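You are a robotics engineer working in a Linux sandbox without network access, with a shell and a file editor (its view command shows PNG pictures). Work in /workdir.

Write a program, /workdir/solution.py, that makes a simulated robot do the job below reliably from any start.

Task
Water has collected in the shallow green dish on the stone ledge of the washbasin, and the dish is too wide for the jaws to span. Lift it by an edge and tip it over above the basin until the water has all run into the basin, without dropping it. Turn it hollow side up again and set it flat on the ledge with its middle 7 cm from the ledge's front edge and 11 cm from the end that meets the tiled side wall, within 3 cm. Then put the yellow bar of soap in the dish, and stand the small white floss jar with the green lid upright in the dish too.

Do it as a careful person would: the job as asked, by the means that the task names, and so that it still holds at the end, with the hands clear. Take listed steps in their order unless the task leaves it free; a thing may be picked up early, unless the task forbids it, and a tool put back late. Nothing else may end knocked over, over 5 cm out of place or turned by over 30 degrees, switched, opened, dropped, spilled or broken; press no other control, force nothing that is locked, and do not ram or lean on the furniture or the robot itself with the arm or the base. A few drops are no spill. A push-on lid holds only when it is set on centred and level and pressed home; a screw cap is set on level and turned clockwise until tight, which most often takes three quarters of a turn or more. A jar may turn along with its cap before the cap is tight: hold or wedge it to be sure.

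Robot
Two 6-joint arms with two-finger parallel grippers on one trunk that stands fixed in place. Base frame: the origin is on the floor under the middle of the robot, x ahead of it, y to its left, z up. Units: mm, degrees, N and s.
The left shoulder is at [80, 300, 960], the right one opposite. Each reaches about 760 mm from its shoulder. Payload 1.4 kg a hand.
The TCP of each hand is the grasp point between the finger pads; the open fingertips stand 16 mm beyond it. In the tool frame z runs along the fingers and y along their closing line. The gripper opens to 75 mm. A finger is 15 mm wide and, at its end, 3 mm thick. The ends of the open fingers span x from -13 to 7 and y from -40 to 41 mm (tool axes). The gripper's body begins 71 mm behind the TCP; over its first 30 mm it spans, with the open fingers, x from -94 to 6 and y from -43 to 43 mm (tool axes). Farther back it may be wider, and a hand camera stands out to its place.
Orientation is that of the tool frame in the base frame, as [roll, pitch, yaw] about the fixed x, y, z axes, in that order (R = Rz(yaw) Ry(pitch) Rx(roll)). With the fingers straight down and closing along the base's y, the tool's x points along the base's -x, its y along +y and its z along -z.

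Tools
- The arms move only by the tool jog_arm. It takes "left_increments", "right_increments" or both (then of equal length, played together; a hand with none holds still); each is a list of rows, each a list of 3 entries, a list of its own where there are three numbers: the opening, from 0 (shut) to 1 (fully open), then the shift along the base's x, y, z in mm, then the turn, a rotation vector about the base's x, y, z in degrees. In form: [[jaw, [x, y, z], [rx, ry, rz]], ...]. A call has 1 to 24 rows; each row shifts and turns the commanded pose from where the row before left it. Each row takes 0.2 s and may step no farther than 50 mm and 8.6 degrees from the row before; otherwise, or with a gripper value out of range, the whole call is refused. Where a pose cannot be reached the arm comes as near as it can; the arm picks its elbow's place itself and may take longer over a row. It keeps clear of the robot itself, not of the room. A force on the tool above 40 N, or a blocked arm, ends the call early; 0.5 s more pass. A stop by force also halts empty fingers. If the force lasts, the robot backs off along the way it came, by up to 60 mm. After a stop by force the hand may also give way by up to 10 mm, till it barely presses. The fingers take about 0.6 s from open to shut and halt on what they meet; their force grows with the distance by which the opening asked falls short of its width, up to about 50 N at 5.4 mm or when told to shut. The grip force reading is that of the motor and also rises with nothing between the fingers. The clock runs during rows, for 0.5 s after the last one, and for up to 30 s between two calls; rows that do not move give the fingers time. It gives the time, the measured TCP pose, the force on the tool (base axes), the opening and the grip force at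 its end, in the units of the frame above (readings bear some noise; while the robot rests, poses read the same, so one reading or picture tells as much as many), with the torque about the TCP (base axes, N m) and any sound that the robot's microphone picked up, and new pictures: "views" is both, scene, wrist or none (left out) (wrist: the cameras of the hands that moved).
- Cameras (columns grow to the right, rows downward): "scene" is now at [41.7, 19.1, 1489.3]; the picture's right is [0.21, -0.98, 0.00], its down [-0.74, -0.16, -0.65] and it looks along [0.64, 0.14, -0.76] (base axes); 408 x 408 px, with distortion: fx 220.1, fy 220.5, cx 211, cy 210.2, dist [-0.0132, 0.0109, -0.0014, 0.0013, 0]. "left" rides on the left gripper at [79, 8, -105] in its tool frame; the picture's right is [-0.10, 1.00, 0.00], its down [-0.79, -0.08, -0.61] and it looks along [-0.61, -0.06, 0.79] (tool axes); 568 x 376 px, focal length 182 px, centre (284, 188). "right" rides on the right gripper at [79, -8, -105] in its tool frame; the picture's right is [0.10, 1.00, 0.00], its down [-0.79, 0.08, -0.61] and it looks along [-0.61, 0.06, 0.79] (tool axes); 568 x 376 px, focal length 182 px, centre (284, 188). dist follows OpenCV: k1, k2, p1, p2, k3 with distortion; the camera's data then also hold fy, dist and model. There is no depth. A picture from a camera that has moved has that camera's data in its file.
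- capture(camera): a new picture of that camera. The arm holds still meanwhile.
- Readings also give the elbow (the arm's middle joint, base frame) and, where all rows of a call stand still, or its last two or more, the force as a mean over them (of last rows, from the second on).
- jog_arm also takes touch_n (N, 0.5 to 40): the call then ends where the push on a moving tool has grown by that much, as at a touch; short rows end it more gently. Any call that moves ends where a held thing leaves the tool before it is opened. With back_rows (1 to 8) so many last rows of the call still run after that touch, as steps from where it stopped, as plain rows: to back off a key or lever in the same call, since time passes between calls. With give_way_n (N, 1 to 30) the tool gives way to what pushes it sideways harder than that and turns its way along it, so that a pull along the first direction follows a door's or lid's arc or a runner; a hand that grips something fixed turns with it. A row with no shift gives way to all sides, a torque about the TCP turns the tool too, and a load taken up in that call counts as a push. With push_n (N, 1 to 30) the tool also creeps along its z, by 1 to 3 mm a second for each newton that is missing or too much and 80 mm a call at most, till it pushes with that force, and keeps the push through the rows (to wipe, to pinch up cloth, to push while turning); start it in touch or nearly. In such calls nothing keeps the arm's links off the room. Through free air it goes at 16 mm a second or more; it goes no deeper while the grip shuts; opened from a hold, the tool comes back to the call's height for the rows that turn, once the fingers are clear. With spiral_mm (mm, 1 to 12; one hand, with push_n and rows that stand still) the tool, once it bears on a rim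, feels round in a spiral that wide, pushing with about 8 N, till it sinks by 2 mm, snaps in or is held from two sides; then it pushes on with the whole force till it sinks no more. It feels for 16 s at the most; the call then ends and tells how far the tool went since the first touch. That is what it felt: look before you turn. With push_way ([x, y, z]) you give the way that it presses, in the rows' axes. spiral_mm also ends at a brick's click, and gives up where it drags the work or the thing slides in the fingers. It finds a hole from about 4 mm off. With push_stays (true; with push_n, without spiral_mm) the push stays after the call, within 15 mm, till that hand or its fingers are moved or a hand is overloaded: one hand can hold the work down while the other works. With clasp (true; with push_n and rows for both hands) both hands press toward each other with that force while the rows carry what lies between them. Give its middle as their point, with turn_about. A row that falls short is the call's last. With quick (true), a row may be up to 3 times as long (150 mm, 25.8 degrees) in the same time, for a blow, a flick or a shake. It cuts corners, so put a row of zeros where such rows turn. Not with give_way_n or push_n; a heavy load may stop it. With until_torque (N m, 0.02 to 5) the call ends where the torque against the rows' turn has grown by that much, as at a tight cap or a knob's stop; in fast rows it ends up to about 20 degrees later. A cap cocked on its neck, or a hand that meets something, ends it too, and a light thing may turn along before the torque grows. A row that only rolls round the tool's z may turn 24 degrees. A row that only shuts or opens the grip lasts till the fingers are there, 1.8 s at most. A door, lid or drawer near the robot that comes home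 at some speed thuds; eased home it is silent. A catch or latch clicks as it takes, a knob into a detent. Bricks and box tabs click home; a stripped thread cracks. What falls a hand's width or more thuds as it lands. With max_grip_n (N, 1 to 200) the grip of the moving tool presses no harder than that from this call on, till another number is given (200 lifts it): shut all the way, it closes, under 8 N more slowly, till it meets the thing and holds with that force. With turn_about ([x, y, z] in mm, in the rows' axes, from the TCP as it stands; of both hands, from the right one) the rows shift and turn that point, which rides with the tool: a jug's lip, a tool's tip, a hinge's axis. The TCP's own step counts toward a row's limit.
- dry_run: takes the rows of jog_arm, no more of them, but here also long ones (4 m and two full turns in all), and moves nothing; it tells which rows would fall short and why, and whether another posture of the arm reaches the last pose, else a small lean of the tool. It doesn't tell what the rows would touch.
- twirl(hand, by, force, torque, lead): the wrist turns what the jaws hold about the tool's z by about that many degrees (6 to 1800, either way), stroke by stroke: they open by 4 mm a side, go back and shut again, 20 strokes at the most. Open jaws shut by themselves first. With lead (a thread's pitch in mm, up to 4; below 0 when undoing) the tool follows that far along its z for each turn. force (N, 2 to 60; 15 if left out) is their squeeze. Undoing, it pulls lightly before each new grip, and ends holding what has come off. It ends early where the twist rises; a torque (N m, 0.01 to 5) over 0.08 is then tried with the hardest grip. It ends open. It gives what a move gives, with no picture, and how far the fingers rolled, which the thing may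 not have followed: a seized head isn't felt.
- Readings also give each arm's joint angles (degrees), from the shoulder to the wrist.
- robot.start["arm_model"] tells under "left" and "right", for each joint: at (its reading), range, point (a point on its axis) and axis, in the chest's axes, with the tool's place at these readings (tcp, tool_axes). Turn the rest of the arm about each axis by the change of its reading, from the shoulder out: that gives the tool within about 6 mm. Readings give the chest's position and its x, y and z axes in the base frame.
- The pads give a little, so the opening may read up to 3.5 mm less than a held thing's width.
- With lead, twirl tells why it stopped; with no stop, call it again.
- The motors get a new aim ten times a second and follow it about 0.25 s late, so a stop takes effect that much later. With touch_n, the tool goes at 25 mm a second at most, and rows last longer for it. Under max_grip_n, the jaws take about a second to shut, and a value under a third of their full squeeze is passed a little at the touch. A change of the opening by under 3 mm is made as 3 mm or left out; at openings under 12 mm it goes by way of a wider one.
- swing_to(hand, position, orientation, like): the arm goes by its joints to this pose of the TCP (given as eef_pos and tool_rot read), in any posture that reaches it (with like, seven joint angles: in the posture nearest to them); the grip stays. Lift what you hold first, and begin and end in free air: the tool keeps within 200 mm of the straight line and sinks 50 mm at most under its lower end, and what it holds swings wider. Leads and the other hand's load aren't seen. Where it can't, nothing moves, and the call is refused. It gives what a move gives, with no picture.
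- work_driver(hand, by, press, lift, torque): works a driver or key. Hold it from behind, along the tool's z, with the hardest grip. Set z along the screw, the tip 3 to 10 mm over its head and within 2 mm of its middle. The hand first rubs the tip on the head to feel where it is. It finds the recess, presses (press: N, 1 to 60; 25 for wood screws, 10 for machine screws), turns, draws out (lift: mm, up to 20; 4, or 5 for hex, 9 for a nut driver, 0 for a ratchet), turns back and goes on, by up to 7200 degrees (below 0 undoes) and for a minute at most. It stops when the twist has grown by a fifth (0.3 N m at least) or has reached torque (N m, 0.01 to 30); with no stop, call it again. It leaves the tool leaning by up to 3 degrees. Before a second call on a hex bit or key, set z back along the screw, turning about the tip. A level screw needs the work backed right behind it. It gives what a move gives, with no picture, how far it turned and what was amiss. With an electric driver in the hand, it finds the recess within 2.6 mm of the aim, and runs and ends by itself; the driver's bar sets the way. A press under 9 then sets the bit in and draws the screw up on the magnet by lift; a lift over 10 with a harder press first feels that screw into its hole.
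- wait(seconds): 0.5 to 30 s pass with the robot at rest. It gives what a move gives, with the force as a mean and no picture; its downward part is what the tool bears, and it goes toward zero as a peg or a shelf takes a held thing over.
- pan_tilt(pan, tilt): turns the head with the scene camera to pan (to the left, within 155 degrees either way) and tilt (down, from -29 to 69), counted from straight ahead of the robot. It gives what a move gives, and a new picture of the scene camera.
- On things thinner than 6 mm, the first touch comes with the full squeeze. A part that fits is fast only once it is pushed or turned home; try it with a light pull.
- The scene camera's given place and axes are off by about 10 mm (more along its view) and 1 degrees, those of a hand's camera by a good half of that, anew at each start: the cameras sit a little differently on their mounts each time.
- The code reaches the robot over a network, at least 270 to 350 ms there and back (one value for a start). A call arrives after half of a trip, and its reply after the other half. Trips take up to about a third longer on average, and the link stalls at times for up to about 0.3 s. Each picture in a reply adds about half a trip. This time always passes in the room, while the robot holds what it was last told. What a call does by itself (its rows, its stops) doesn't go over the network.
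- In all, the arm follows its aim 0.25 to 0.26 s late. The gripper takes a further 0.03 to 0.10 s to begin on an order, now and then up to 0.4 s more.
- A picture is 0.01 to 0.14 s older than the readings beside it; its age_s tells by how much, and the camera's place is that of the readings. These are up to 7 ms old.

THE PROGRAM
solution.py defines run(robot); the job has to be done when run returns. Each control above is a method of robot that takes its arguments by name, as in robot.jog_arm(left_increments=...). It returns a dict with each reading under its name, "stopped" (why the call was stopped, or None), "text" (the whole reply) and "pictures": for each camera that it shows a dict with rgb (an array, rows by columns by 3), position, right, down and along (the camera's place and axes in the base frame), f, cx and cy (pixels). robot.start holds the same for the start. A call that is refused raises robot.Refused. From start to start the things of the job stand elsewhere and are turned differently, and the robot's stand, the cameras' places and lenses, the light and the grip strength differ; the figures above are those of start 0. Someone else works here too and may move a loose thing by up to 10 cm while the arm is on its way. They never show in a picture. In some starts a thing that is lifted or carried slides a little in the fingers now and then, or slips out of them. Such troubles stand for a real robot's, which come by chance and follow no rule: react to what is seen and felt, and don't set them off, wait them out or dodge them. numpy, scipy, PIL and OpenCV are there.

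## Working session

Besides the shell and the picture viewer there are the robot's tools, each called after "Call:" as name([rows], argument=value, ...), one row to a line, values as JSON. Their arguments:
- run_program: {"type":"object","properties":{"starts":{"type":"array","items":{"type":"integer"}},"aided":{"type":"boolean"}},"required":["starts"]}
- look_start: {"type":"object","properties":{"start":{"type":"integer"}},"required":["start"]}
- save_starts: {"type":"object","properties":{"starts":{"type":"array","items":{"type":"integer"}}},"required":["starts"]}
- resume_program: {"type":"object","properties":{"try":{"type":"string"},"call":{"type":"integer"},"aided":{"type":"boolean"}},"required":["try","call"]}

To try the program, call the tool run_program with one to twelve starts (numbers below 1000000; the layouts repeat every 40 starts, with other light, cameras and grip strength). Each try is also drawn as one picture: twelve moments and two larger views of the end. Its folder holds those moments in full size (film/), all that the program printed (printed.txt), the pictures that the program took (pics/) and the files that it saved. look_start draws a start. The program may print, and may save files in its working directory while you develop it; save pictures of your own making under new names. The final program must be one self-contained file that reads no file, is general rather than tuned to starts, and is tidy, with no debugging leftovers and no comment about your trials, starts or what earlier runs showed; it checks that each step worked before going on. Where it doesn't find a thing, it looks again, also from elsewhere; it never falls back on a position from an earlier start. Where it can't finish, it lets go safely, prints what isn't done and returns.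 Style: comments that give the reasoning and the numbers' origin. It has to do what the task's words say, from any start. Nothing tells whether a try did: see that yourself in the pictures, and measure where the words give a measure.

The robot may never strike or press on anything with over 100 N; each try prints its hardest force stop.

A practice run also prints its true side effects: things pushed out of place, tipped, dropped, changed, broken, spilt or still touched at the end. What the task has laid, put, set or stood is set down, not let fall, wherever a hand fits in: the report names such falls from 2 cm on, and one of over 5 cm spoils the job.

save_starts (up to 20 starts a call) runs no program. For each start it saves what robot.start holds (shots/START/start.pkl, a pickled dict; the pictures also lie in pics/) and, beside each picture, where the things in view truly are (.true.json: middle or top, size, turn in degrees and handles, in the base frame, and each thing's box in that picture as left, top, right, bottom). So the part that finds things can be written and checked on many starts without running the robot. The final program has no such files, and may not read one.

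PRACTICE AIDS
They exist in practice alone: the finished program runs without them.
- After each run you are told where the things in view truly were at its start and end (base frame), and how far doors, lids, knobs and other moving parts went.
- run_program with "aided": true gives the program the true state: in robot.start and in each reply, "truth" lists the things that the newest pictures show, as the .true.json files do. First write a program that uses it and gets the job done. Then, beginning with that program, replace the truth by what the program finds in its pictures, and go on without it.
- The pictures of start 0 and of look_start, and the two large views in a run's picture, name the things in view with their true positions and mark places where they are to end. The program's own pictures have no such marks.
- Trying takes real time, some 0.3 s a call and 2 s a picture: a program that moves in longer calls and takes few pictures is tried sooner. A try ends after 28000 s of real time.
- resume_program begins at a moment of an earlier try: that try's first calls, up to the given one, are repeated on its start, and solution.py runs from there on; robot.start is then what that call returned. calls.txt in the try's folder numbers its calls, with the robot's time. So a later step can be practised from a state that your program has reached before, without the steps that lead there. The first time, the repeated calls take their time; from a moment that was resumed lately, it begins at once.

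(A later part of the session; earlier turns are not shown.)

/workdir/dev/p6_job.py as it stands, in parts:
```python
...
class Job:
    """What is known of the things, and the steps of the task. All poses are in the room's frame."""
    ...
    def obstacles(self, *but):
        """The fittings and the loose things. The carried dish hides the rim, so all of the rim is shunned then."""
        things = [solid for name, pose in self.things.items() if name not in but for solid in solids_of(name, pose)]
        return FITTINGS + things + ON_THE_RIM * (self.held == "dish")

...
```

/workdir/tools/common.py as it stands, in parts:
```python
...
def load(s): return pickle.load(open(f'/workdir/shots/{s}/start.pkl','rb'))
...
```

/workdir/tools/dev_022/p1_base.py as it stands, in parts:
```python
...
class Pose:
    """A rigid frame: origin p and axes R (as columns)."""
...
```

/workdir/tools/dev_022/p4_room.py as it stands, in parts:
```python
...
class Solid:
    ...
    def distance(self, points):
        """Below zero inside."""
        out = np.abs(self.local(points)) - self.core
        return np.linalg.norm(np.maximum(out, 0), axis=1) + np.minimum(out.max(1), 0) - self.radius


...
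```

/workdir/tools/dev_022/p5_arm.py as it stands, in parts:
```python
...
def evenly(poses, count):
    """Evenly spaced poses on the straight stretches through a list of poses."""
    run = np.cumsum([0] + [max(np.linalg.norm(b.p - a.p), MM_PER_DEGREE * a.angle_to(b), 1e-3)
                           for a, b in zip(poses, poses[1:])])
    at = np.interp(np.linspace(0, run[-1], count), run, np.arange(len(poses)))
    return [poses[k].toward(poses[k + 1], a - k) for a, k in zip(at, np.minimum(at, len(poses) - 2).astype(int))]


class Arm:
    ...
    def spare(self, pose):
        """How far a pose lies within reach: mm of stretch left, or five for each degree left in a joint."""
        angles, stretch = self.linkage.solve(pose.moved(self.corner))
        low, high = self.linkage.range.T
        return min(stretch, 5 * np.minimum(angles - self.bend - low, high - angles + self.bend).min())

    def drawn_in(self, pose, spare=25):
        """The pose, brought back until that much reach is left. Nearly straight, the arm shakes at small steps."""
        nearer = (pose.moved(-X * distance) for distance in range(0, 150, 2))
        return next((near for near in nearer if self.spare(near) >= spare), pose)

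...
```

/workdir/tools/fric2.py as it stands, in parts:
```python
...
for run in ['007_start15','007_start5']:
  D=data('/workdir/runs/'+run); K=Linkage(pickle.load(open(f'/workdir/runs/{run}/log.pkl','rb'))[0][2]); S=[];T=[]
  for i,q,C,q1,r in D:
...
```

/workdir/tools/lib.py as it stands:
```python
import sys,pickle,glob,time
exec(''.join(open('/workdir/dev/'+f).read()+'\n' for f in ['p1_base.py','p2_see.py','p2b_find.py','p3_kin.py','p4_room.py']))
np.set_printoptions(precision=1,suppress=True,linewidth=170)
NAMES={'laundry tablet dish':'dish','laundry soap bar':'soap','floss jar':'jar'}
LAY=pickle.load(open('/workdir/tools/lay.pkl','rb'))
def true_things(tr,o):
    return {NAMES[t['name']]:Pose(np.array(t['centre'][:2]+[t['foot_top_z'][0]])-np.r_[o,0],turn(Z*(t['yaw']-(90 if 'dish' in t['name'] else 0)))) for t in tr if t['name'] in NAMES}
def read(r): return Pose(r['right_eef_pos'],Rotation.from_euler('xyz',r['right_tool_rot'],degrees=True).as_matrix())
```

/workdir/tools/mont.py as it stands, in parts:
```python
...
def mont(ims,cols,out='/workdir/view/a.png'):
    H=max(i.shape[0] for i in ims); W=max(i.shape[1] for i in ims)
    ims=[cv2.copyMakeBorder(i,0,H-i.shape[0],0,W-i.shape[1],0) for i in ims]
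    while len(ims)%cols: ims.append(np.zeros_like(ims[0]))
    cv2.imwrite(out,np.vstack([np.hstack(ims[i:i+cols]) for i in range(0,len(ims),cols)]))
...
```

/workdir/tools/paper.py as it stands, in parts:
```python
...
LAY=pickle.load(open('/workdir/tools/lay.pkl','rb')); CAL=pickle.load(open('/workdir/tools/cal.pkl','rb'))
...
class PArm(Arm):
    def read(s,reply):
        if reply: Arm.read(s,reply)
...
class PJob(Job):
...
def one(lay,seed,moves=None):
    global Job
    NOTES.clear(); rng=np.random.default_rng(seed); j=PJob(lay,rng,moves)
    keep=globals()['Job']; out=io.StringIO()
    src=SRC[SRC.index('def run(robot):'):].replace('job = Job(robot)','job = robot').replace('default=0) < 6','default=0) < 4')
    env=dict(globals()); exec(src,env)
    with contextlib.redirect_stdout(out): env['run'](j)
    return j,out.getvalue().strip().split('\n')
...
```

```bash
cd /workdir/tools; python t_mv.py 023; for r in 249 289 329 435 459; do echo == $r; grep -E 'choose soap|swing|hold soap|spot|down|drag' ../runs/023_start$r/notes.txt | cut -c1-110 | tr '\n' ';' | sed 's/  */ /g'; echo; done; wc -l pc.txt
```

```text
249 64:went[-2.2 -1.  -9.7] 65:spot0.75 65:travel3.30
289 soap@9[-15. -10.   0.] soap@11[11. 17. -0.] soap@42[ -8. -12.  -2.] soap@44[ 9. 10.  2.] 61:soap[ 5.9 -0.2  0.4][-0.6  0.   0. ]0.60
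329 jar@11[12. 24.  6.] jar@43[-14. -24.  -5.] 74:spot1.43
435 81:soap[7.5 0.1 0.9][ 0.2 -0.  -0. ]0.67
451 31:dish[-5.6 -1.3 -0.5][ 0.2 -0.3 -0.2]0.73 14:off[-1.2 -0.1 -4.9] 82:off[-2.4 -2.1 -4.4]
459 62:soap[ 5.7 -0.2  0.1][-0.2 -0.  -0. ]0.63 80:off[-1.3 -2.4 -4.6]
469
475 soap@25[12. 19.  4.] soap@30[-15. -18.  -3.] 75:soap[ 5.4 -0.2  0. ][-0.4 -0.  -0. ]0.92
== 249
[39] down [1.6 0.7 0.7];[45] choose soap (-8.58 [-20. -5.3 15.9] 70.00 30.00 13.72);[51] swing 3.67 16.67;[55] choose soap (1.19 [-22.4 -2.1 15.9] 70.00 15.00 16.79);[65] hold soap [ 3.6 -0.3 0.4] [-0.1 -0. -0. ] 0.39 52.10;[65] spot [ 5. 28. 3.] -0.00 0.75;[68] hold soap [ 1. -0.2 -0.9] [-0.2 0. 0. ] 0.52 51.80;[68] spot [ 0. 28. 3.] -0.00 2.78;[72] down [3.6 1.2 1.6];[86] spot [ 0. -36. 3.] -0.00 10.98;[89] spot [ 0. -36. 3.] -0.00 11.70;[92] down [ 0.1 -0.3 0.4];
== 289
[38] down [-0.7 -0.2 0.2];[44] choose soap (-3.65 [-20. -5.3 16.7] 66.00 30.00 14.42);[49] swing 3.61 16.67;[53] choose soap (3.21 [-22.4 -2.1 16.7] 66.00 15.00 10.33);[61] hold soap [ 5.9 -0.2 0.4] [-0.6 0. 0. ] 0.60 53.80;[61] spot [ 5. 28. 3.] -0.00 1.67;[64] hold soap [-0.2 -0.2 0.2] [-0.4 0. 0. ] 0.60 53.80;[64] spot [ 5. 28. 3.] -0.00 1.87;[67] down [ 3.7 -0.8 3.8];[81] spot [ 0. -40. 3.] -8.00 7.55;[84] spot [-20. -36. 3.] -0.00 9.08;[88] down [ 3.7 0.6 -0.1];
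== 329
[39] down [0. 0.8 0.8];[45] choose soap (-5.60 [-19.2 -5.9 16.7] 66.00 33.00 11.18);[51] swing 2.48 18.67;[55] choose soap (7.92 [-23. -0.6 16.7] 66.00 5.00 12.50);[57] choose soap (0.18 [-21.8 -3.2 16.7] 66.00 20.00 9.93);[62] swing 6.85 10.00;[66] choose soap (4.34 [-22.4 -2.1 16.7] 66.00 15.00 9.98);[74] hold soap [3.4 0.2 0.4] [ 1.9 0. -0. ] 0.58 52.20;[74] spot [ 0. 28. 3.] -0.00 1.43;[77] hold soap [ 4.2 -0.1 0.1] [ 0. -0. -0.] 0.71 52.20;[77] spot [ 5. 28. 3.] -0.00 2.52;[81] down [ 3.5 1.4 -0.3];[95] spot [-20. -36. 3.] -0.00 10.46;[98] spot [ 0. -36. 3.] -0.00 11.54;[102] down [2. 1. 0.8];
== 435
[16] drag 2 [ 62. 170.5 748. ] [ 1.3 1.8 10.1];[26] drag 6 [ 83.7 132. 748. ] [0.6 1.1 0. ];[58] down [-0.6 0.2 -0.3];[64] choose soap (4.44 [-21.8 -3.2 17.5] 62.00 20.00 36.28);[69] swing 6.85 10.00;[73] choose soap (10.64 [-15.7 -1.3 17.5] 62.00 15.00 31.29);[81] hold soap [7.5 0.1 0.9] [ 0.2 -0. -0. ] 0.67 51.60;[81] spot [ 0. 24. 3.] -0.00 3.80;[84] hold soap [-1.2 -0.2 -0.4] [-0.2 0. 0. ] 0.91 51.60;[84] spot [ 5. 24. 3.] -0.00 3.99;[89] down [3.8 0.7 0.6];[103] spot [-20. -40. 3.] -0.00 6.18;[106] spot [-20. -36. 3.] -0.00 7.29;[109] down [ 0.2 -0.8 1. ];
== 459
[39] down [2.1 1.3 0.4];[45] choose soap (2.36 [-21. -4.2 16.7] 66.00 25.00 27.32);[50] swing 5.34 13.33;[54] choose soap (10.06 [-22.4 -2.1 16.7] 66.00 15.00 27.72);[62] hold soap [ 5.7 -0.2 0.1] [-0.2 -0. -0. ] 0.63 52.80;[62] spot [ 5. 28. 3.] -0.00 3.15;[65] hold soap [-0.3 0.3 0.1] [ 0.5 -0. -0. ] 0.52 52.80;[65] spot [ 5. 28. 3.] -0.00 2.67;[70] down [4.5 1.6 1. ];[84] spot [-20. -36. 3.] -0.00 8.39;[87] spot [-20. -36. 3.] -0.00 9.29;[90] down [3. 0.5 2. ];
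26 pc.txt
```

```bash
cd /workdir/tools; grep -E '^\[(4[5-9]|5[0-9]|6[0-9]|7[0-2])\]' ../runs/023_start249/notes.txt | grep -v -E '\] (dish|jar|room) '| sed -E 's/bend \[[^]]*\]//; s/dish: \([^)]*\),? ?//; s/, jar: \([^)]*\)//' | cut -c1-150; cat mont.py | head -20
```

```text
[45] soap (800.00 [163.9 313.  799.3] -9.90 0.98 [1.7 1.2 1.1 0.  0.  1. ])
[45] look [-32.  270.1 924.8]  {soap: ([163.9 313.1 799.8] -9.90 0.98)}
[45] choose soap (-8.58 [-20.   -5.3  15.9] 70.00 30.00 13.72)
[45] travel None 12.83 13.83
[46] went [-1.1  0.3  1. ] [-0.   0.  -0.2]
[47] soap (800.00 [161.8 309.4 801.8] -12.62 0.71 [0.6 0.5 0.1 0.  0.  1. ])
[47] look [139.4 311.7 856.2]  {soap: ([161.4 309.3 800.2] -12.62 0.71)}
[50] off [-1.6 -0.1 -1.1] [-0.1  0.5  0. ]
[51] soap None
[51] look [139.4 307.6 814.7]  {}
[51] swing 3.67 16.67
[54] went [-0.3  1.1 -0.4] [ 0.3 -0.3 -0.2]
[55] soap (800.00 [164.3 301.3 800.6] -1.42 0.75 [0.5 0.3 0.1 0.  0.  1. ])
[55] look [134.7 301.1 855.1]  {soap: ([164.2 301.3 800.1] -1.42 0.75)}
[55] choose soap (1.19 [-22.4  -2.1  15.9] 70.00 15.00 16.79)
[55] travel None 10.52 11.52
[56] went [0.3 0.8 3.8] [ 0.4 -0.6  0.1]
[57] soap (800.00 [164.7 300.3 799.7] -4.12 0.83 [0.4 0.2 0.1 0.  0.  0.4])
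[57] look [140.5 300.1 862.3]  {soap: ([164.7 300.4 799.9] -4.12 0.83)}
[61] off [-0.3  0.7 -0.7] [ 0.1 -0.2 -0.2]
[62] soap None
[62] look [141.6 300.7 814.6]  {}
[63] grip 52.10
[64] went [-2.2 -1.  -9.7] [-0.3  0.9 -0.3]
[65] hold soap [ 3.6 -0.3  0.4] [-0.1 -0.  -0. ] 0.39 52.10
[65] spot [ 5. 28.  3.] -0.00 0.75
[65] travel None -1.04 3.30
[66] went [-1.6  1.1 -1.4] [0.1 0.2 0.1]
[67] look [ 53.3 141.9 856.3]  {}
[68] hold soap [ 1.  -0.2 -0.9] [-0.2  0.   0. ] 0.52 51.80
[68] spot [ 0. 28.  3.] -0.00 2.78
[70] off [-0.1  0.1  1. ] [ 0.3  0.2 -0.3]
[72] down [3.6 1.2 1.6]
import sys,pickle,cv2,numpy as np
# mont.py run cam cols scale idx...
def mont(ims,cols,out='/workdir/view/a.png'):
    H=max(i.shape[0] for i in ims); W=max(i.shape[1] for i in ims)
    ims=[cv2.copyMakeBorder(i,0,H-i.shape[0],0,W-i.shape[1],0) for i in ims]
    while len(ims)%cols: ims.append(np.zeros_like(ims[0]))
    cv2.imwrite(out,np.vstack([np.hstack(ims[i:i+cols]) for i in range(0,len(ims),cols)]))
if __name__=='__main__':
    import glob
    log=pickle.load(open(glob.glob(f'/workdir/runs/{sys.argv[1]}*/log.pkl')[0],'rb')); cam=sys.argv[2]; cols=int(sys.argv[3]); sc=float(sys.argv[4])
    f=glob.glob(f'/workdir/runs/{sys.argv[1]}*/draw.pkl'); draw=pickle.load(open(f[0],'rb')) if f and cam=='right' else []
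    idx=[int(i) for i in sys.argv[5:]] or range(len(log)); ims=[]
    for i in idx:
        p=log[i][2].get('pictures',{}).get(cam)
        if p is None: continue
        im=np.ascontiguousarray(p['rgb'][:,:,::-1])
        for d in draw:
            if d[0]==i and d[3]>0.2: cv2.polylines(im,[np.int32(np.clip(d[2],-2000,2000)*8)],True,(255,0,255) if d[4] else (0,0,255),1,cv2.LINE_AA,3)
        if cam!='scene': im=im[::-1,::-1]
        im=cv2.resize(np.ascontiguousarray(im),None,fx=sc,fy=sc,interpolation=cv2.INTER_CUBIC if sc>1 else cv2.INTER_AREA)
```

```bash
cd /workdir/tools; python mont.py 023_start249 right 3 0.75 47 51 57 62 65 67 68 74; echo ok
```

```text
ok
```

View /workdir/view/a.png

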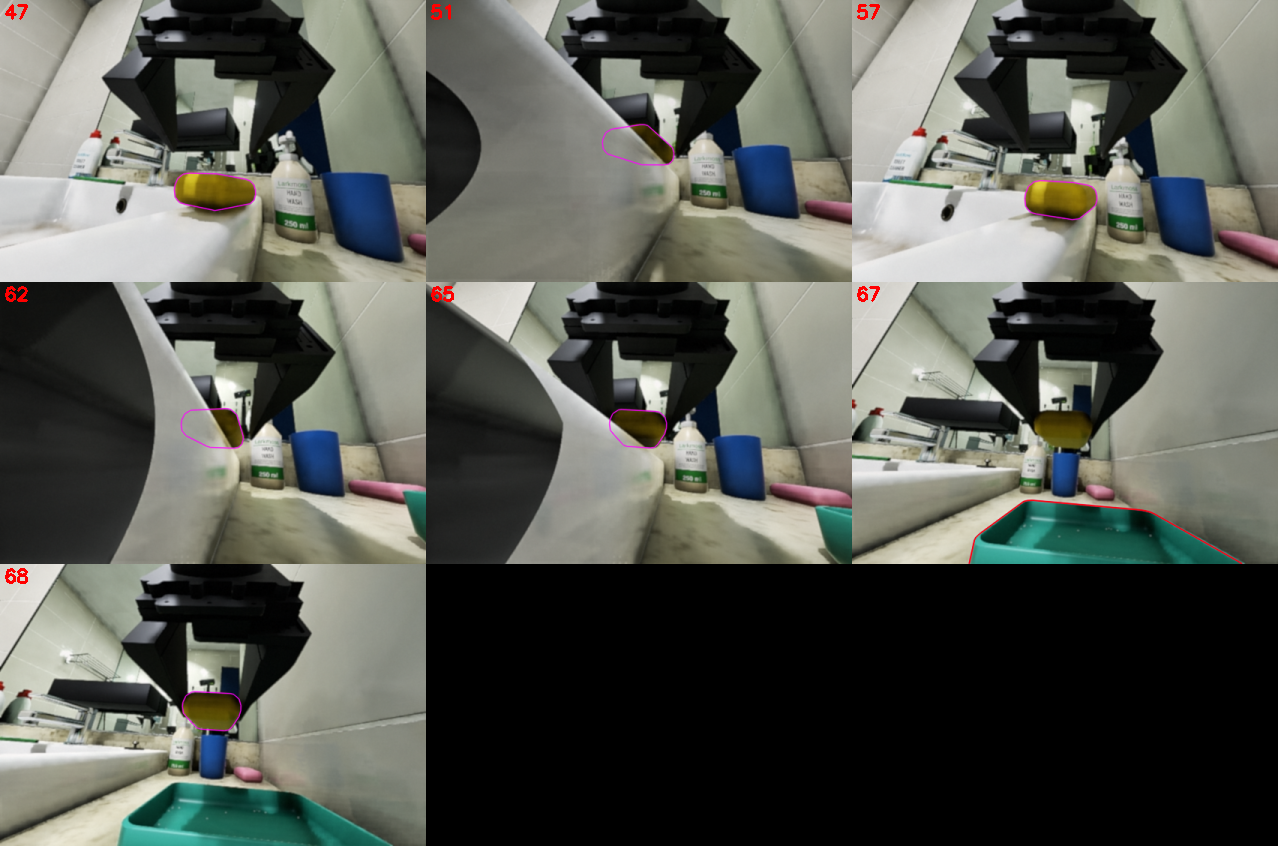

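```bash
cd /workdir/tools; python - <<'P'
import pickle,glob,json,cv2,numpy as np
log=pickle.load(open('/workdir/runs/020_start22/log.pkl','rb'))
for i in (0,len(log)-1):
    print([t for t in log[i][2].get('truth',[]) if 'dish' in t['name'] or 'water' in t['name']])
print(sorted({t['name'] for l in log for t in l[2].get('truth',[])}))
from mont import mont
ims=[]
for run,idx in (('023_start249',(11,13,42,67)),('023_start435',(11,61,83,105))):
    log=pickle.load(open(f'/workdir/runs/{run}/log.pkl','rb'))
    for i in idx:
        while 'right' not in log[i][2].get('pictures',{}): i+=1
        im=np.ascontiguousarray(log[i][2]['pictures']['right']['rgb'][::-1,::-1,::-1])
        h=cv2.cvtColor(im,cv2.COLOR_BGR2HSV); m=((h[...,0]>72)&(h[...,0]<92)&(h[...,1]>110)).astype(np.uint8)
        n,l,s,c=cv2.connectedComponentsWithStats(m); k=1+s[1:,4].argmax(); x,y,w,hh=s[k,:4]
        crop=im[max(0,y-5):y+hh+5,max(0,x-5):x+w+5]; f=min(420/crop.shape[1],260/crop.shape[0])
        ims.append(cv2.putText(cv2.resize(crop,None,fx=f,fy=f,interpolation=cv2.INTER_CUBIC),str(i),(3,18),0,.6,(0,0,255),2))
mont(ims,4)
P
```

```text
[{'name': 'laundry tablet dish', 'centre': [649.0, -237.0, 760.0], 'size': [160.0, 110.0, 25.0], 'yaw': 90.0, 'tilt': 0, 'foot_top_z': [748.0, 773.0]}]
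[{'name': 'laundry tablet dish', 'centre': [635.0, -224.0, 760.0], 'size': [160.0, 110.0, 25.0], 'yaw': 89.0, 'tilt': 0, 'foot_top_z': [748.0, 773.0]}]
['basin plug', 'basin tap lever', 'floss jar', 'hand wash pump', 'hand wash pump bottle', 'laundry soap bar', 'laundry tablet dish', 'rinsing cup', 'soap bar', 'teal hand towel', 'toothbrush', 'toothpaste tube', 'vanity ledge', 'wash basin']
```

View /workdir/view/a.png

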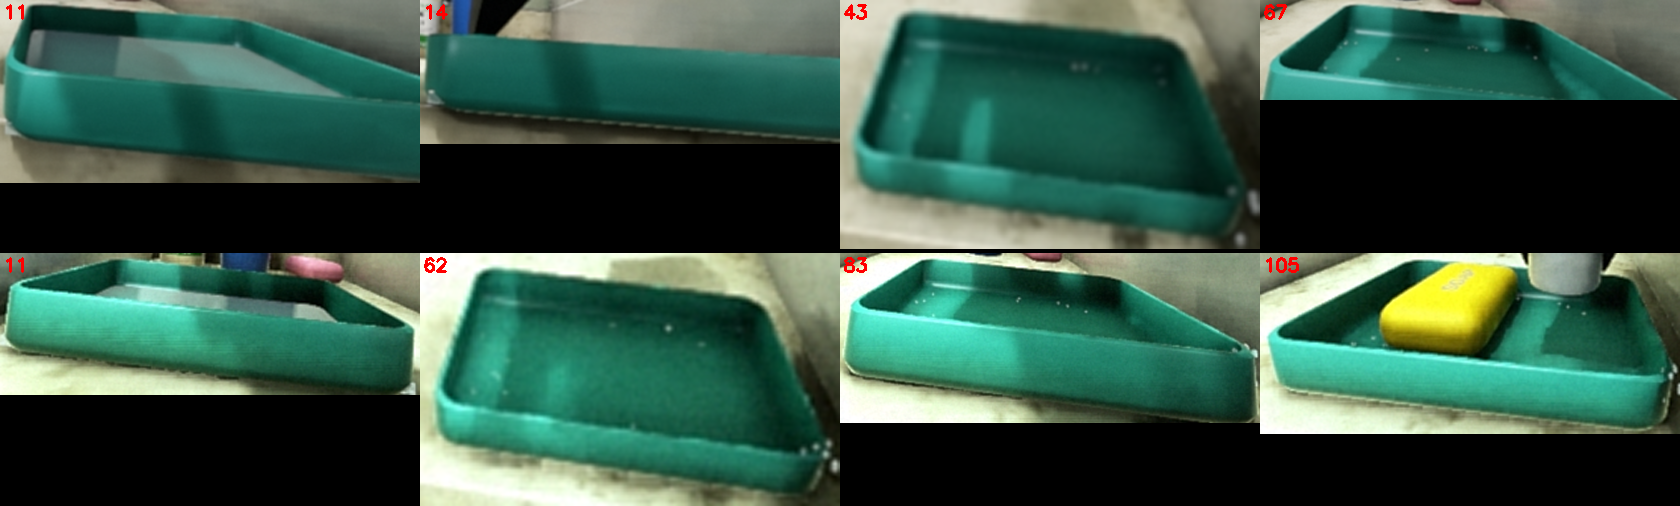

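```bash
cd /workdir/tools; while pgrep -f "paper.py" >/dev/null; do sleep 10; [ $SECONDS -gt 560 ] && break; done; grep -c . pc.txt; grep -B1 seed pc.txt | cut -c1-150; python - <<'P'
import re,collections
t=open('/workdir/tools/pc.txt').read()
print(collections.Counter(re.findall(r'\d+d\d+s',t)))
P
```

```text
27
Counter({'0d0s': 257, '1d0s': 189, '2d0s': 46, '0d1s': 35, '1d1s': 12, '2d1s': 1})
```

```bash
ps aux | grep -v grep | grep -E 'paper|python' | cut -c1-200; tail -2 /workdir/tools/pc.txt | cut -c1-100; sleep 120; tail -2 /workdir/tools/pc.txt | cut -c1-100
```

```text
agent     7157  0.0  0.1   5260  4200 ?        S    14:07   0:00 sh -c python paper.py 'range(40)' 'range(10,30)' > pc.txt 2>&1
25 2d0s 2d0s 2d0s 2d0s 2d0s 2d0s 2d0s 2d0s 2d0s 2d0s 2d0s 2d0s 2d0s 2d0s 2d0s 2d0s 2d0s 2d0s 2d0s 2d
26 2d0s 1d0s 1d0s 1d0s 1d0s 1d0s 1d0s 1d0s 1d0s 1d0s 1d0s 1d0s 1d0s 1d0s 1d0s 1d0s 1d0s 2d0s 1d0s 1d
27 1d0s 1d0s 0d0s 1d0s 0d0s 1d0s 1d0s 1d0s 1d0s 1d0s 1d0s 1d0s 1d0s 1d0s 1d0s 1d0s 1d0s 1d0s 1d0s 1d
28 0d1s 0d1s 0d1s 0d1s 0d1s 0d1s 0d1s 0d1s 0d1s 0d1s 0d1s 0d1s 0d1s 0d1s 0d1s 0d1s 0d1s 0d1s 0d1s 0d
```

```bash
cd /workdir/tools; for i in $(seq 56); do kill -0 7159 2>/dev/null || break; sleep 10; done; grep -c . pc.txt; grep -B1 seed pc.txt | cut -c1-150
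```

```text
42
33 0d1s 0d0s 0d0s 
   seed 13 cx-8 0d0s ['there is no clear way for the hand'] Done.
```

Call:
run_program(starts=[31416,27185,16182,14142,17320,22367,26457,33166,36055,41231,43588,47958])

```text
start 31416: the program ran to its end; ended at 174 s after 85 calls; force stops 0; side effects: none; picture: runs/024_start31416/film.png
truly, at the start (base frame, mm): laundry tablet dish middle [704.0, -128.0, 760.0], turned 90.0 degrees; wash basin middle [713.0, 243.0, 615.0], turned 0.0 degrees; vanity ledge top [750.0, -140.0, 748.0], turned 0.0 degrees; laundry soap bar middle [668.0, 28.0, 813.0], turned 6.0 degrees; floss jar middle [473.0, 119.0, 818.0], turned -1.0 degrees; toothbrush middle [802.0, 365.0, 809.0], turned 92.0 degrees; basin tap lever middle [826.0, 243.0, 898.0], turned to -0.0 degrees (shut 0.0, open 28.0); toothbrush middle [822.0, 385.0, 809.0], turned 86.0 degrees; teal hand towel middle [698.0, 603.0, 766.0], its own corners [[543.0, 515.0, 747.0], [558.0, 515.0, 762.0], [561.0, 489.0, 754.0], [543.0, 521.0, 781.0]], 28% lying open
truly, at the end (base frame, mm): laundry tablet dish middle [639.0, -174.0, 760.0], turned 89.0 degrees; wash basin middle [713.0, 243.0, 615.0], turned 0.0 degrees; vanity ledge top [750.0, -140.0, 748.0], turned 0.0 degrees; laundry soap bar middle [640.0, -155.0, 765.0], turned -4.0 degrees; floss jar middle [618.0, -217.0, 770.0], turned -17.0 degrees
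truly, parts that move: basin tap lever turns from 0 (shut) to 28 (open) degrees: -0 at the start, -0 to -0 on the way, -0 at the end; hand wash pump slides from 0 (shut) to 13 (open) mm: -0 at the start, -0 to -0 on the way, -0 at the end
Done.

start 27185: the program ran to its end; ended at 213 s after 107 calls; force stops 0; side effects: none; picture: runs/024_start27185/film.png
truly, at the start (base frame, mm): laundry tablet dish middle [718.0, -86.0, 760.0], turned 90.0 degrees; wash basin middle [713.0, 243.0, 615.0], turned 0.0 degrees; vanity ledge top [750.0, -140.0, 748.0], turned 0.0 degrees; laundry soap bar middle [537.0, 29.0, 813.0], turned -172.0 degrees; floss jar middle [473.0, 130.0, 818.0], turned 0.0 degrees; toothbrush middle [802.0, 365.0, 809.0], turned 92.0 degrees; basin tap lever middle [826.0, 243.0, 898.0], turned to -0.0 degrees (shut 0.0, open 28.0); toothbrush middle [822.0, 385.0, 809.0], turned 86.0 degrees; teal hand towel middle [698.0, 603.0, 766.0], its own corners [[543.0, 515.0, 747.0], [558.0, 515.0, 762.0], [561.0, 489.0, 754.0], [543.0, 521.0, 781.0]], 28% lying open
truly, at the end (base frame, mm): laundry tablet dish middle [637.0, -171.0, 760.0], turned 90.0 degrees; wash basin middle [713.0, 243.0, 615.0], turned 0.0 degrees; vanity ledge top [750.0, -140.0, 748.0], turned 0.0 degrees; laundry soap bar middle [639.0, -148.0, 765.0], turned 180.0 degrees; floss jar middle [638.0, -211.0, 770.0], turned -33.0 degrees
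truly, parts that move: basin tap lever turns from 0 (shut) to 28 (open) degrees: -0 at the start, -0 to -0 on the way, -0 at the end; hand wash pump slides from 0 (shut) to 13 (open) mm: -0 at the start, -0 to -0 on the way, -0 at the end
Done.

start 16182: the program ran to its end; ended at 173 s after 85 calls; force stops 0; side effects: none; picture: runs/024_start16182/film.png
truly, at the start (base frame, mm): laundry tablet dish middle [649.0, -237.0, 760.0], turned 90.0 degrees; wash basin middle [713.0, 193.0, 615.0], turned 0.0 degrees; vanity ledge top [750.0, -190.0, 748.0], turned 0.0 degrees; laundry soap bar middle [627.0, -18.0, 813.0], turned -174.0 degrees; floss jar middle [481.0, 49.0, 818.0], turned -161.0 degrees; teal hand towel middle [698.0, 553.0, 766.0], its own corners [[543.0, 465.0, 747.0], [558.0, 465.0, 762.0], [561.0, 439.0, 754.0], [543.0, 471.0, 781.0]], 28% lying open; toothbrush middle [802.0, 315.0, 809.0], turned 92.0 degrees; toothbrush middle [822.0, 335.0, 809.0], turned 86.0 degrees; basin tap lever middle [826.0, 193.0, 898.0], turned to -0.0 degrees (shut 0.0, open 28.0)
truly, at the end (base frame, mm): laundry tablet dish middle [636.0, -223.0, 760.0], turned 89.0 degrees; wash basin middle [713.0, 193.0, 615.0], turned 0.0 degrees; vanity ledge top [750.0, -190.0, 748.0], turned 0.0 degrees; laundry soap bar middle [639.0, -204.0, 765.0], turned 180.0 degrees; floss jar middle [638.0, -262.0, 770.0], turned -176.0 degrees
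truly, parts that move: basin tap lever turns from 0 (shut) to 28 (open) degrees: -0 at the start, -0 to -0 on the way, -0 at the end; hand wash pump slides from 0 (shut) to 13 (open) mm: -0 at the start, -0 to -0 on the way, -0 at the end
Done.

start 14142: the program ran to its end; ended at 174 s after 83 calls; force stops 0; side effects: none; picture: runs/024_start14142/film.png
truly, at the start (base frame, mm): laundry tablet dish middle [649.0, -237.0, 760.0], turned 90.0 degrees; wash basin middle [713.0, 193.0, 615.0], turned 0.0 degrees; vanity ledge top [750.0, -190.0, 748.0], turned 0.0 degrees; laundry soap bar middle [627.0, -18.0, 813.0], turned -174.0 degrees; floss jar middle [481.0, 49.0, 818.0], turned -161.0 degrees; teal hand towel middle [698.0, 553.0, 766.0], its own corners [[543.0, 465.0, 747.0], [558.0, 465.0, 762.0], [561.0, 439.0, 754.0], [543.0, 471.0, 781.0]], 28% lying open; toothbrush middle [802.0, 315.0, 809.0], turned 92.0 degrees; toothbrush middle [822.0, 335.0, 809.0], turned 86.0 degrees; basin tap lever middle [826.0, 193.0, 898.0], turned to -0.0 degrees (shut 0.0, open 28.0)
truly, at the end (base frame, mm): laundry tablet dish middle [632.0, -224.0, 760.0], turned 90.0 degrees; wash basin middle [713.0, 193.0, 615.0], turned 0.0 degrees; vanity ledge top [750.0, -190.0, 748.0], turned 0.0 degrees; laundry soap bar middle [632.0, -203.0, 765.0], turned -180.0 degrees; floss jar middle [634.0, -266.0, 770.0], turned -175.0 degrees
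truly, parts that move: basin tap lever turns from 0 (shut) to 28 (open) degrees: -0 at the start, -0 to -0 on the way, -0 at the end; hand wash pump slides from 0 (shut) to 13 (open) mm: -0 at the start, -0 to -0 on the way, -0 at the end
Done.

start 17320: the program ran to its end; ended at 169 s after 84 calls; force stops 0; side effects: none; picture: runs/024_start17320/film.png
truly, at the start (base frame, mm): laundry tablet dish middle [673.0, -151.0, 760.0], turned 90.0 degrees; wash basin middle [713.0, 243.0, 615.0], turned 0.0 degrees; vanity ledge top [750.0, -140.0, 748.0], turned 0.0 degrees; laundry soap bar middle [630.0, 25.0, 813.0], turned 0.0 degrees; floss jar middle [490.0, 26.0, 818.0], turned -160.0 degrees; toothbrush middle [802.0, 365.0, 809.0], turned 92.0 degrees; basin tap lever middle [826.0, 243.0, 898.0], turned to -0.0 degrees (shut 0.0, open 28.0); toothbrush middle [822.0, 385.0, 809.0], turned 86.0 degrees; teal hand towel middle [698.0, 603.0, 766.0], its own corners [[543.0, 515.0, 747.0], [558.0, 515.0, 762.0], [561.0, 489.0, 754.0], [543.0, 521.0, 781.0]], 28% lying open
truly, at the end (base frame, mm): laundry tablet dish middle [636.0, -170.0, 760.0], turned 90.0 degrees; wash basin middle [713.0, 243.0, 615.0], turned 0.0 degrees; vanity ledge top [750.0, -140.0, 748.0], turned 0.0 degrees; laundry soap bar middle [636.0, -147.0, 765.0], turned -3.0 degrees; floss jar middle [636.0, -212.0, 770.0], turned 177.0 degrees
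truly, parts that move: basin tap lever turns from 0 (shut) to 28 (open) degrees: -0 at the start, -0 to -0 on the way, -0 at the end; hand wash pump slides from 0 (shut) to 13 (open) mm: -0 at the start, -0 to -0 on the way, -0 at the end
Done.

start 22367: the program ran to its end; ended at 212 s after 104 calls; force stops 0; side effects: none; picture: runs/024_start22367/film.png
truly, at the start (base frame, mm): laundry tablet dish middle [719.0, -152.0, 760.0], turned 90.0 degrees; wash basin middle [713.0, 193.0, 615.0], turned 0.0 degrees; vanity ledge top [750.0, -190.0, 748.0], turned 0.0 degrees; laundry soap bar middle [630.0, -25.0, 813.0], turned 0.0 degrees; floss jar middle [491.0, -19.0, 818.0], turned 156.0 degrees; teal hand towel middle [698.0, 553.0, 766.0], its own corners [[543.0, 465.0, 747.0], [558.0, 465.0, 762.0], [561.0, 439.0, 754.0], [543.0, 471.0, 781.0]], 28% lying open; toothbrush middle [802.0, 315.0, 809.0], turned 92.0 degrees; toothbrush middle [822.0, 335.0, 809.0], turned 86.0 degrees; basin tap lever middle [826.0, 193.0, 898.0], turned to -0.0 degrees (shut 0.0, open 28.0)
truly, at the end (base frame, mm): laundry tablet dish middle [632.0, -221.0, 760.0], turned 90.0 degrees; wash basin middle [713.0, 193.0, 615.0], turned 0.0 degrees; vanity ledge top [750.0, -190.0, 748.0], turned 0.0 degrees; laundry soap bar middle [632.0, -200.0, 765.0], turned -5.0 degrees; floss jar middle [634.0, -261.0, 770.0], turned 142.0 degrees
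truly, parts that move: basin tap lever turns from 0 (shut) to 28 (open) degrees: -0 at the start, -0 to -0 on the way, -0 at the end; hand wash pump slides from 0 (shut) to 13 (open) mm: -0 at the start, -0 to -0 on the way, -0 at the end
Done.

start 26457: the program ran to its end; ended at 190 s after 94 calls; force stops 0; side effects: none; picture: runs/024_start26457/film.png
truly, at the start (base frame, mm): laundry tablet dish middle [640.0, -155.0, 760.0], turned 90.0 degrees; wash basin middle [713.0, 193.0, 615.0], turned 0.0 degrees; vanity ledge top [750.0, -190.0, 748.0], turned 0.0 degrees; laundry soap bar middle [646.0, -22.0, 813.0], turned -13.0 degrees; floss jar middle [518.0, -29.0, 818.0], turned 34.0 degrees; teal hand towel middle [698.0, 553.0, 766.0], its own corners [[543.0, 465.0, 747.0], [558.0, 465.0, 762.0], [561.0, 439.0, 754.0], [543.0, 471.0, 781.0]], 28% lying open; toothbrush middle [802.0, 315.0, 809.0], turned 92.0 degrees; toothbrush middle [822.0, 335.0, 809.0], turned 86.0 degrees; basin tap lever middle [826.0, 193.0, 898.0], turned to -0.0 degrees (shut 0.0, open 28.0)
truly, at the end (base frame, mm): laundry tablet dish middle [635.0, -222.0, 760.0], turned 89.0 degrees; wash basin middle [713.0, 193.0, 615.0], turned 0.0 degrees; vanity ledge top [750.0, -190.0, 748.0], turned 0.0 degrees; laundry soap bar middle [634.0, -200.0, 765.0], turned -6.0 degrees; floss jar middle [636.0, -263.0, 770.0], turned 19.0 degrees
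truly, parts that move: basin tap lever turns from 0 (shut) to 28 (open) degrees: -0 at the start, -0 to -0 on the way, -0 at the end; hand wash pump slides from 0 (shut) to 13 (open) mm: -0 at the start, -0 to -0 on the way, -0 at the end
Done.

start 33166: the program ran to its end; ended at 216 s after 105 calls; force stops 0; side effects: none; picture: runs/024_start33166/film.png
truly, at the start (base frame, mm): laundry tablet dish middle [673.0, -68.0, 760.0], turned 90.0 degrees; wash basin middle [713.0, 293.0, 615.0], turned 0.0 degrees; vanity ledge top [750.0, -90.0, 748.0], turned 0.0 degrees; laundry soap bar middle [601.0, 74.0, 813.0], turned -6.0 degrees; floss jar middle [488.0, 126.0, 818.0], turned -90.0 degrees; basin tap lever middle [826.0, 293.0, 898.0], turned to -0.0 degrees (shut 0.0, open 28.0); toothbrush middle [802.0, 415.0, 809.0], turned 92.0 degrees
truly, at the end (base frame, mm): laundry tablet dish middle [634.0, -120.0, 760.0], turned 90.0 degrees; wash basin middle [713.0, 293.0, 615.0], turned 0.0 degrees; vanity ledge top [750.0, -90.0, 748.0], turned 0.0 degrees; laundry soap bar middle [641.0, -96.0, 765.0], turned -5.0 degrees; floss jar middle [614.0, -157.0, 770.0], turned -114.0 degrees
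truly, parts that move: basin tap lever turns from 0 (shut) to 28 (open) degrees: -0 at the start, -0 to -0 on the way, -0 at the end; hand wash pump slides from 0 (shut) to 13 (open) mm: -0 at the start, -0 to -0 on the way, -0 at the end
Done.

start 36055: the program ran to its end; ended at 186 s after 93 calls; force stops 0; side effects: none; picture: runs/024_start36055/film.png
truly, at the start (base frame, mm): laundry tablet dish middle [656.0, -31.0, 760.0], turned 90.0 degrees; wash basin middle [713.0, 293.0, 615.0], turned 0.0 degrees; vanity ledge top [750.0, -90.0, 748.0], turned 0.0 degrees; laundry soap bar middle [630.0, 75.0, 813.0], turned 0.0 degrees; floss jar middle [500.0, 84.0, 818.0], turned -16.0 degrees; basin tap lever middle [826.0, 293.0, 898.0], turned to -0.0 degrees (shut 0.0, open 28.0); toothbrush middle [802.0, 415.0, 809.0], turned 92.0 degrees
truly, at the end (base frame, mm): laundry tablet dish middle [638.0, -119.0, 760.0], turned 89.0 degrees; wash basin middle [713.0, 293.0, 615.0], turned 0.0 degrees; vanity ledge top [750.0, -90.0, 748.0], turned 0.0 degrees; laundry soap bar middle [639.0, -103.0, 765.0], turned -5.0 degrees; floss jar middle [639.0, -166.0, 770.0], turned -40.0 degrees
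truly, parts that move: basin tap lever turns from 0 (shut) to 28 (open) degrees: -0 at the start, -0 to -0 on the way, -0 at the end; hand wash pump slides from 0 (shut) to 13 (open) mm: -0 at the start, -0 to -0 on the way, -0 at the end
Done.

start 41231: the program ran to its end; ended at 187 s after 93 calls; force stops 0; side effects: none; picture: runs/024_start41231/film.png
truly, at the start (base frame, mm): laundry tablet dish middle [680.0, -120.0, 760.0], turned 90.0 degrees; wash basin middle [763.0, 243.0, 615.0], turned 0.0 degrees; vanity ledge top [800.0, -140.0, 748.0], turned 0.0 degrees; laundry soap bar middle [680.0, 25.0, 813.0], turned 0.0 degrees; floss jar middle [527.0, 37.0, 818.0], turned 129.0 degrees
truly, at the end (base frame, mm): laundry tablet dish middle [686.0, -173.0, 760.0], turned 90.0 degrees; wash basin middle [763.0, 243.0, 615.0], turned 0.0 degrees; vanity ledge top [800.0, -140.0, 748.0], turned 0.0 degrees; laundry soap bar middle [693.0, -150.0, 765.0], turned -4.0 degrees; floss jar middle [668.0, -211.0, 770.0], turned 115.0 degrees
truly, parts that move: hand wash pump slides from 0 (shut) to 13 (open) mm: -0 at the start, -0 to -0 on the way, -0 at the end; basin tap lever turns from 0 (shut) to 28 (open) degrees: -0 at the start, -0 to -0 on the way, -0 at the end
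Done.

start 43588: the program ran to its end; ended at 189 s after 94 calls; force stops 0; side effects: none; picture: runs/024_start43588/film.png
truly, at the start (base frame, mm): laundry tablet dish middle [669.0, -120.0, 760.0], turned 90.0 degrees; wash basin middle [713.0, 293.0, 615.0], turned 0.0 degrees; vanity ledge top [750.0, -90.0, 748.0], turned 0.0 degrees; laundry soap bar middle [648.0, 77.0, 813.0], turned 171.0 degrees; floss jar middle [517.0, 79.0, 818.0], turned -49.0 degrees; basin tap lever middle [826.0, 293.0, 898.0], turned to -0.0 degrees (shut 0.0, open 28.0); toothbrush middle [802.0, 415.0, 809.0], turned 92.0 degrees
truly, at the end (base frame, mm): laundry tablet dish middle [635.0, -117.0, 760.0], turned 90.0 degrees; wash basin middle [713.0, 293.0, 615.0], turned 0.0 degrees; vanity ledge top [750.0, -90.0, 748.0], turned 0.0 degrees; laundry soap bar middle [643.0, -90.0, 765.0], turned 176.0 degrees; floss jar middle [636.0, -153.0, 770.0], turned -65.0 degrees
truly, parts that move: basin tap lever turns from 0 (shut) to 28 (open) degrees: -0 at the start, -0 to -0 on the way, -0 at the end; hand wash pump slides from 0 (shut) to 13 (open) mm: -0 at the start, -0 to -0 on the way, -0 at the end
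Done.

start 47958: the program ran to its end; ended at 192 s after 94 calls; force stops 0; side effects: none; picture: runs/024_start47958/film.png
truly, at the start (base frame, mm): laundry tablet dish middle [675.0, -46.0, 760.0], turned 90.0 degrees; wash basin middle [713.0, 293.0, 615.0], turned 0.0 degrees; vanity ledge top [750.0, -90.0, 748.0], turned 0.0 degrees; laundry soap bar middle [694.0, 75.0, 813.0], turned -178.0 degrees; floss jar middle [549.0, 68.0, 818.0], turned 155.0 degrees; basin tap lever middle [826.0, 293.0, 898.0], turned to -0.0 degrees (shut 0.0, open 28.0); toothbrush middle [802.0, 415.0, 809.0], turned 92.0 degrees
truly, at the end (base frame, mm): laundry tablet dish middle [635.0, -116.0, 760.0], turned 90.0 degrees; wash basin middle [713.0, 293.0, 615.0], turned 0.0 degrees; vanity ledge top [750.0, -90.0, 748.0], turned 0.0 degrees; laundry soap bar middle [642.0, -89.0, 765.0], turned 175.0 degrees; floss jar middle [634.0, -152.0, 770.0], turned 131.0 degrees
truly, parts that move: basin tap lever turns from 0 (shut) to 28 (open) degrees: -0 at the start, -0 to -0 on the way, -0 at the end; hand wash pump slides from 0 (shut) to 13 (open) mm: -0 at the start, -0 to -0 on the way, -0 at the end
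Done.
```

```bash
cd /workdir/tools; python t_mv.py 024; grep -c SETBACK ../runs/024*/notes.txt | grep -v ':0'; export OMP_NUM_THREADS=1; python paper.py '[33]' '[13]' v | grep -B7 -A4 SETBACK | cut -c1-150
```

```text
14142 soap@74[-9.  8. -1.] 22:dish[-5.  -1.   0.3][-0.1 -0.2  0. ]0.88
16182
17320 17:dish[-4.9 -0.4 -0.6][ 0.3 -0.3  0.1]0.83 19:dish[-6.3 -0.6 -0.8][ 0.6 -0.4 -0.2]0.91
22367 40:dish[-4.9 -1.  -0.1][-0.1 -0.1 -0.1]0.78 72:went[-3.7 -1.4 -8. ]
26457
27185
31416 soap@67[ 8. -9. -1.] 9:travel3.08 17:travel-5.50 73:spot0.61 82:travel1.99
33166
36055
41231 61:soap[ 4.7 -0.2 -0.1][ 0.1 -0.  -0. ]0.92 64:soap[ 5.3 -0.1 -0. ][ 0.  0. -0.]0.94 9:travel-5.30 17:travel-8.36 48:off[-2.2 -1.7 -4.4]
43588 soap@77[-12.  -0.   5.] 19:dish[-5.6 -0.8 -0.2][ 0.3 -0.2 -0. ]0.90 62:soap[ 7.6 -0.3  0. ][-0.3 -0.   0. ]0.77 61:went[-1.6 -1.  -8.5]
47958 62:spot1.40
travel 80 8.4 3.7
look [110.8 317.3 858.4] (dish [ 66.4 107.  748.4] -0.7) (jar [-73.7 340.2 800.2] -0.0) (soap [136.3 314.  799.9] -1.9)
off [ 0.  -0.1  1.2] [-0.  0. -0.]
look [120.7 315.8 817.8] (dish [ 66.8 107.5 748.1] -0.1) (jar [-76.5 340.8 800.3] -0.0) (soap [134.2 310.6 799.3] -1.6)
grip 52
spot [ 5. 20.  3.] -0.0 6.0
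travel 80 13.4 0.9
SETBACK putting the soap in the dish there is no clear way for the hand
travel 80 2.1 -0.1
SETBACK looking round there is no clear way for the hand
travel 0 1.9 5.1
look [-29.4 152.1 903.7] (dish [ 65.5 108.2 748.2] 0.7) (jar [-75.3 341.9 800.8] -0.0)
STEP putting the soap in the dish
spot [ 5. 20.  3.] -0.0 6.0
```

```bash
cd /workdir/tools; cat > t_way.py <<'P'
import paper
from paper import *
T=Job.travel
def travel(self,goal,opening=None,speed=190):
    try: T(self,goal,opening,speed)
    except Setback:
        arm,here=self.arm,self.arm.pose
        balls,solids=self.balls(max(arm.width,opening or 0)),self.obstacles()
        print('here',here.p,180-here.lean,here.yaw,arm.spare(here),'goal',goal.p,arm.spare(goal),file=sys.stderr)
        for rise in (None,0,20,45,80):
            via=[] if rise is None else [arm.drawn_in(Pose([*p.p[:2],max(here.p[2],goal.p[2])+rise],p.R)) for p in (here,goal)]
            steps=evenly([here,*via,goal],41)[1:]
            c=[(min((s.distance(p(balls[:,:3]))-balls[:,3]).min() for p in steps),i) for i,s in enumerate(solids)]
            print(rise,[v.p for v in via],round(min(map(arm.spare,steps)),1),min(c),file=sys.stderr)
        raise
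PJob.travel=travel
one(LAY[33],1333)
P
python t_way.py 2>&1 | head -6 | cut -c1-200
```

```text
here [116.7 314.3 839. ] 66.00127753404874 -16.899826019716112 18.589977541822634 goal [ 53.6 127.5 859.4] 179.07258628202555
None [] 23.6 (np.float64(-17.653393311561786), 2)
0 [array([104.7, 314.3, 859.4]), array([ 53.6, 127.5, 859.4])] 20.5 (np.float64(-7.3991808377967345), 9)
20 [array([102.7, 314.3, 879.4]), array([ 53.6, 127.5, 879.4])] 19.9 (np.float64(-7.971623469204479), 9)
45 [array([ 96.7, 314.3, 904.4]), array([ 53.6, 127.5, 904.4])] 19.9 (np.float64(0.5185612529813675), 9)
80 [array([ 86.7, 314.3, 939.4]), array([ 53.6, 127.5, 939.4])] 20.1 (np.float64(0.9182820781978087), 9)
```

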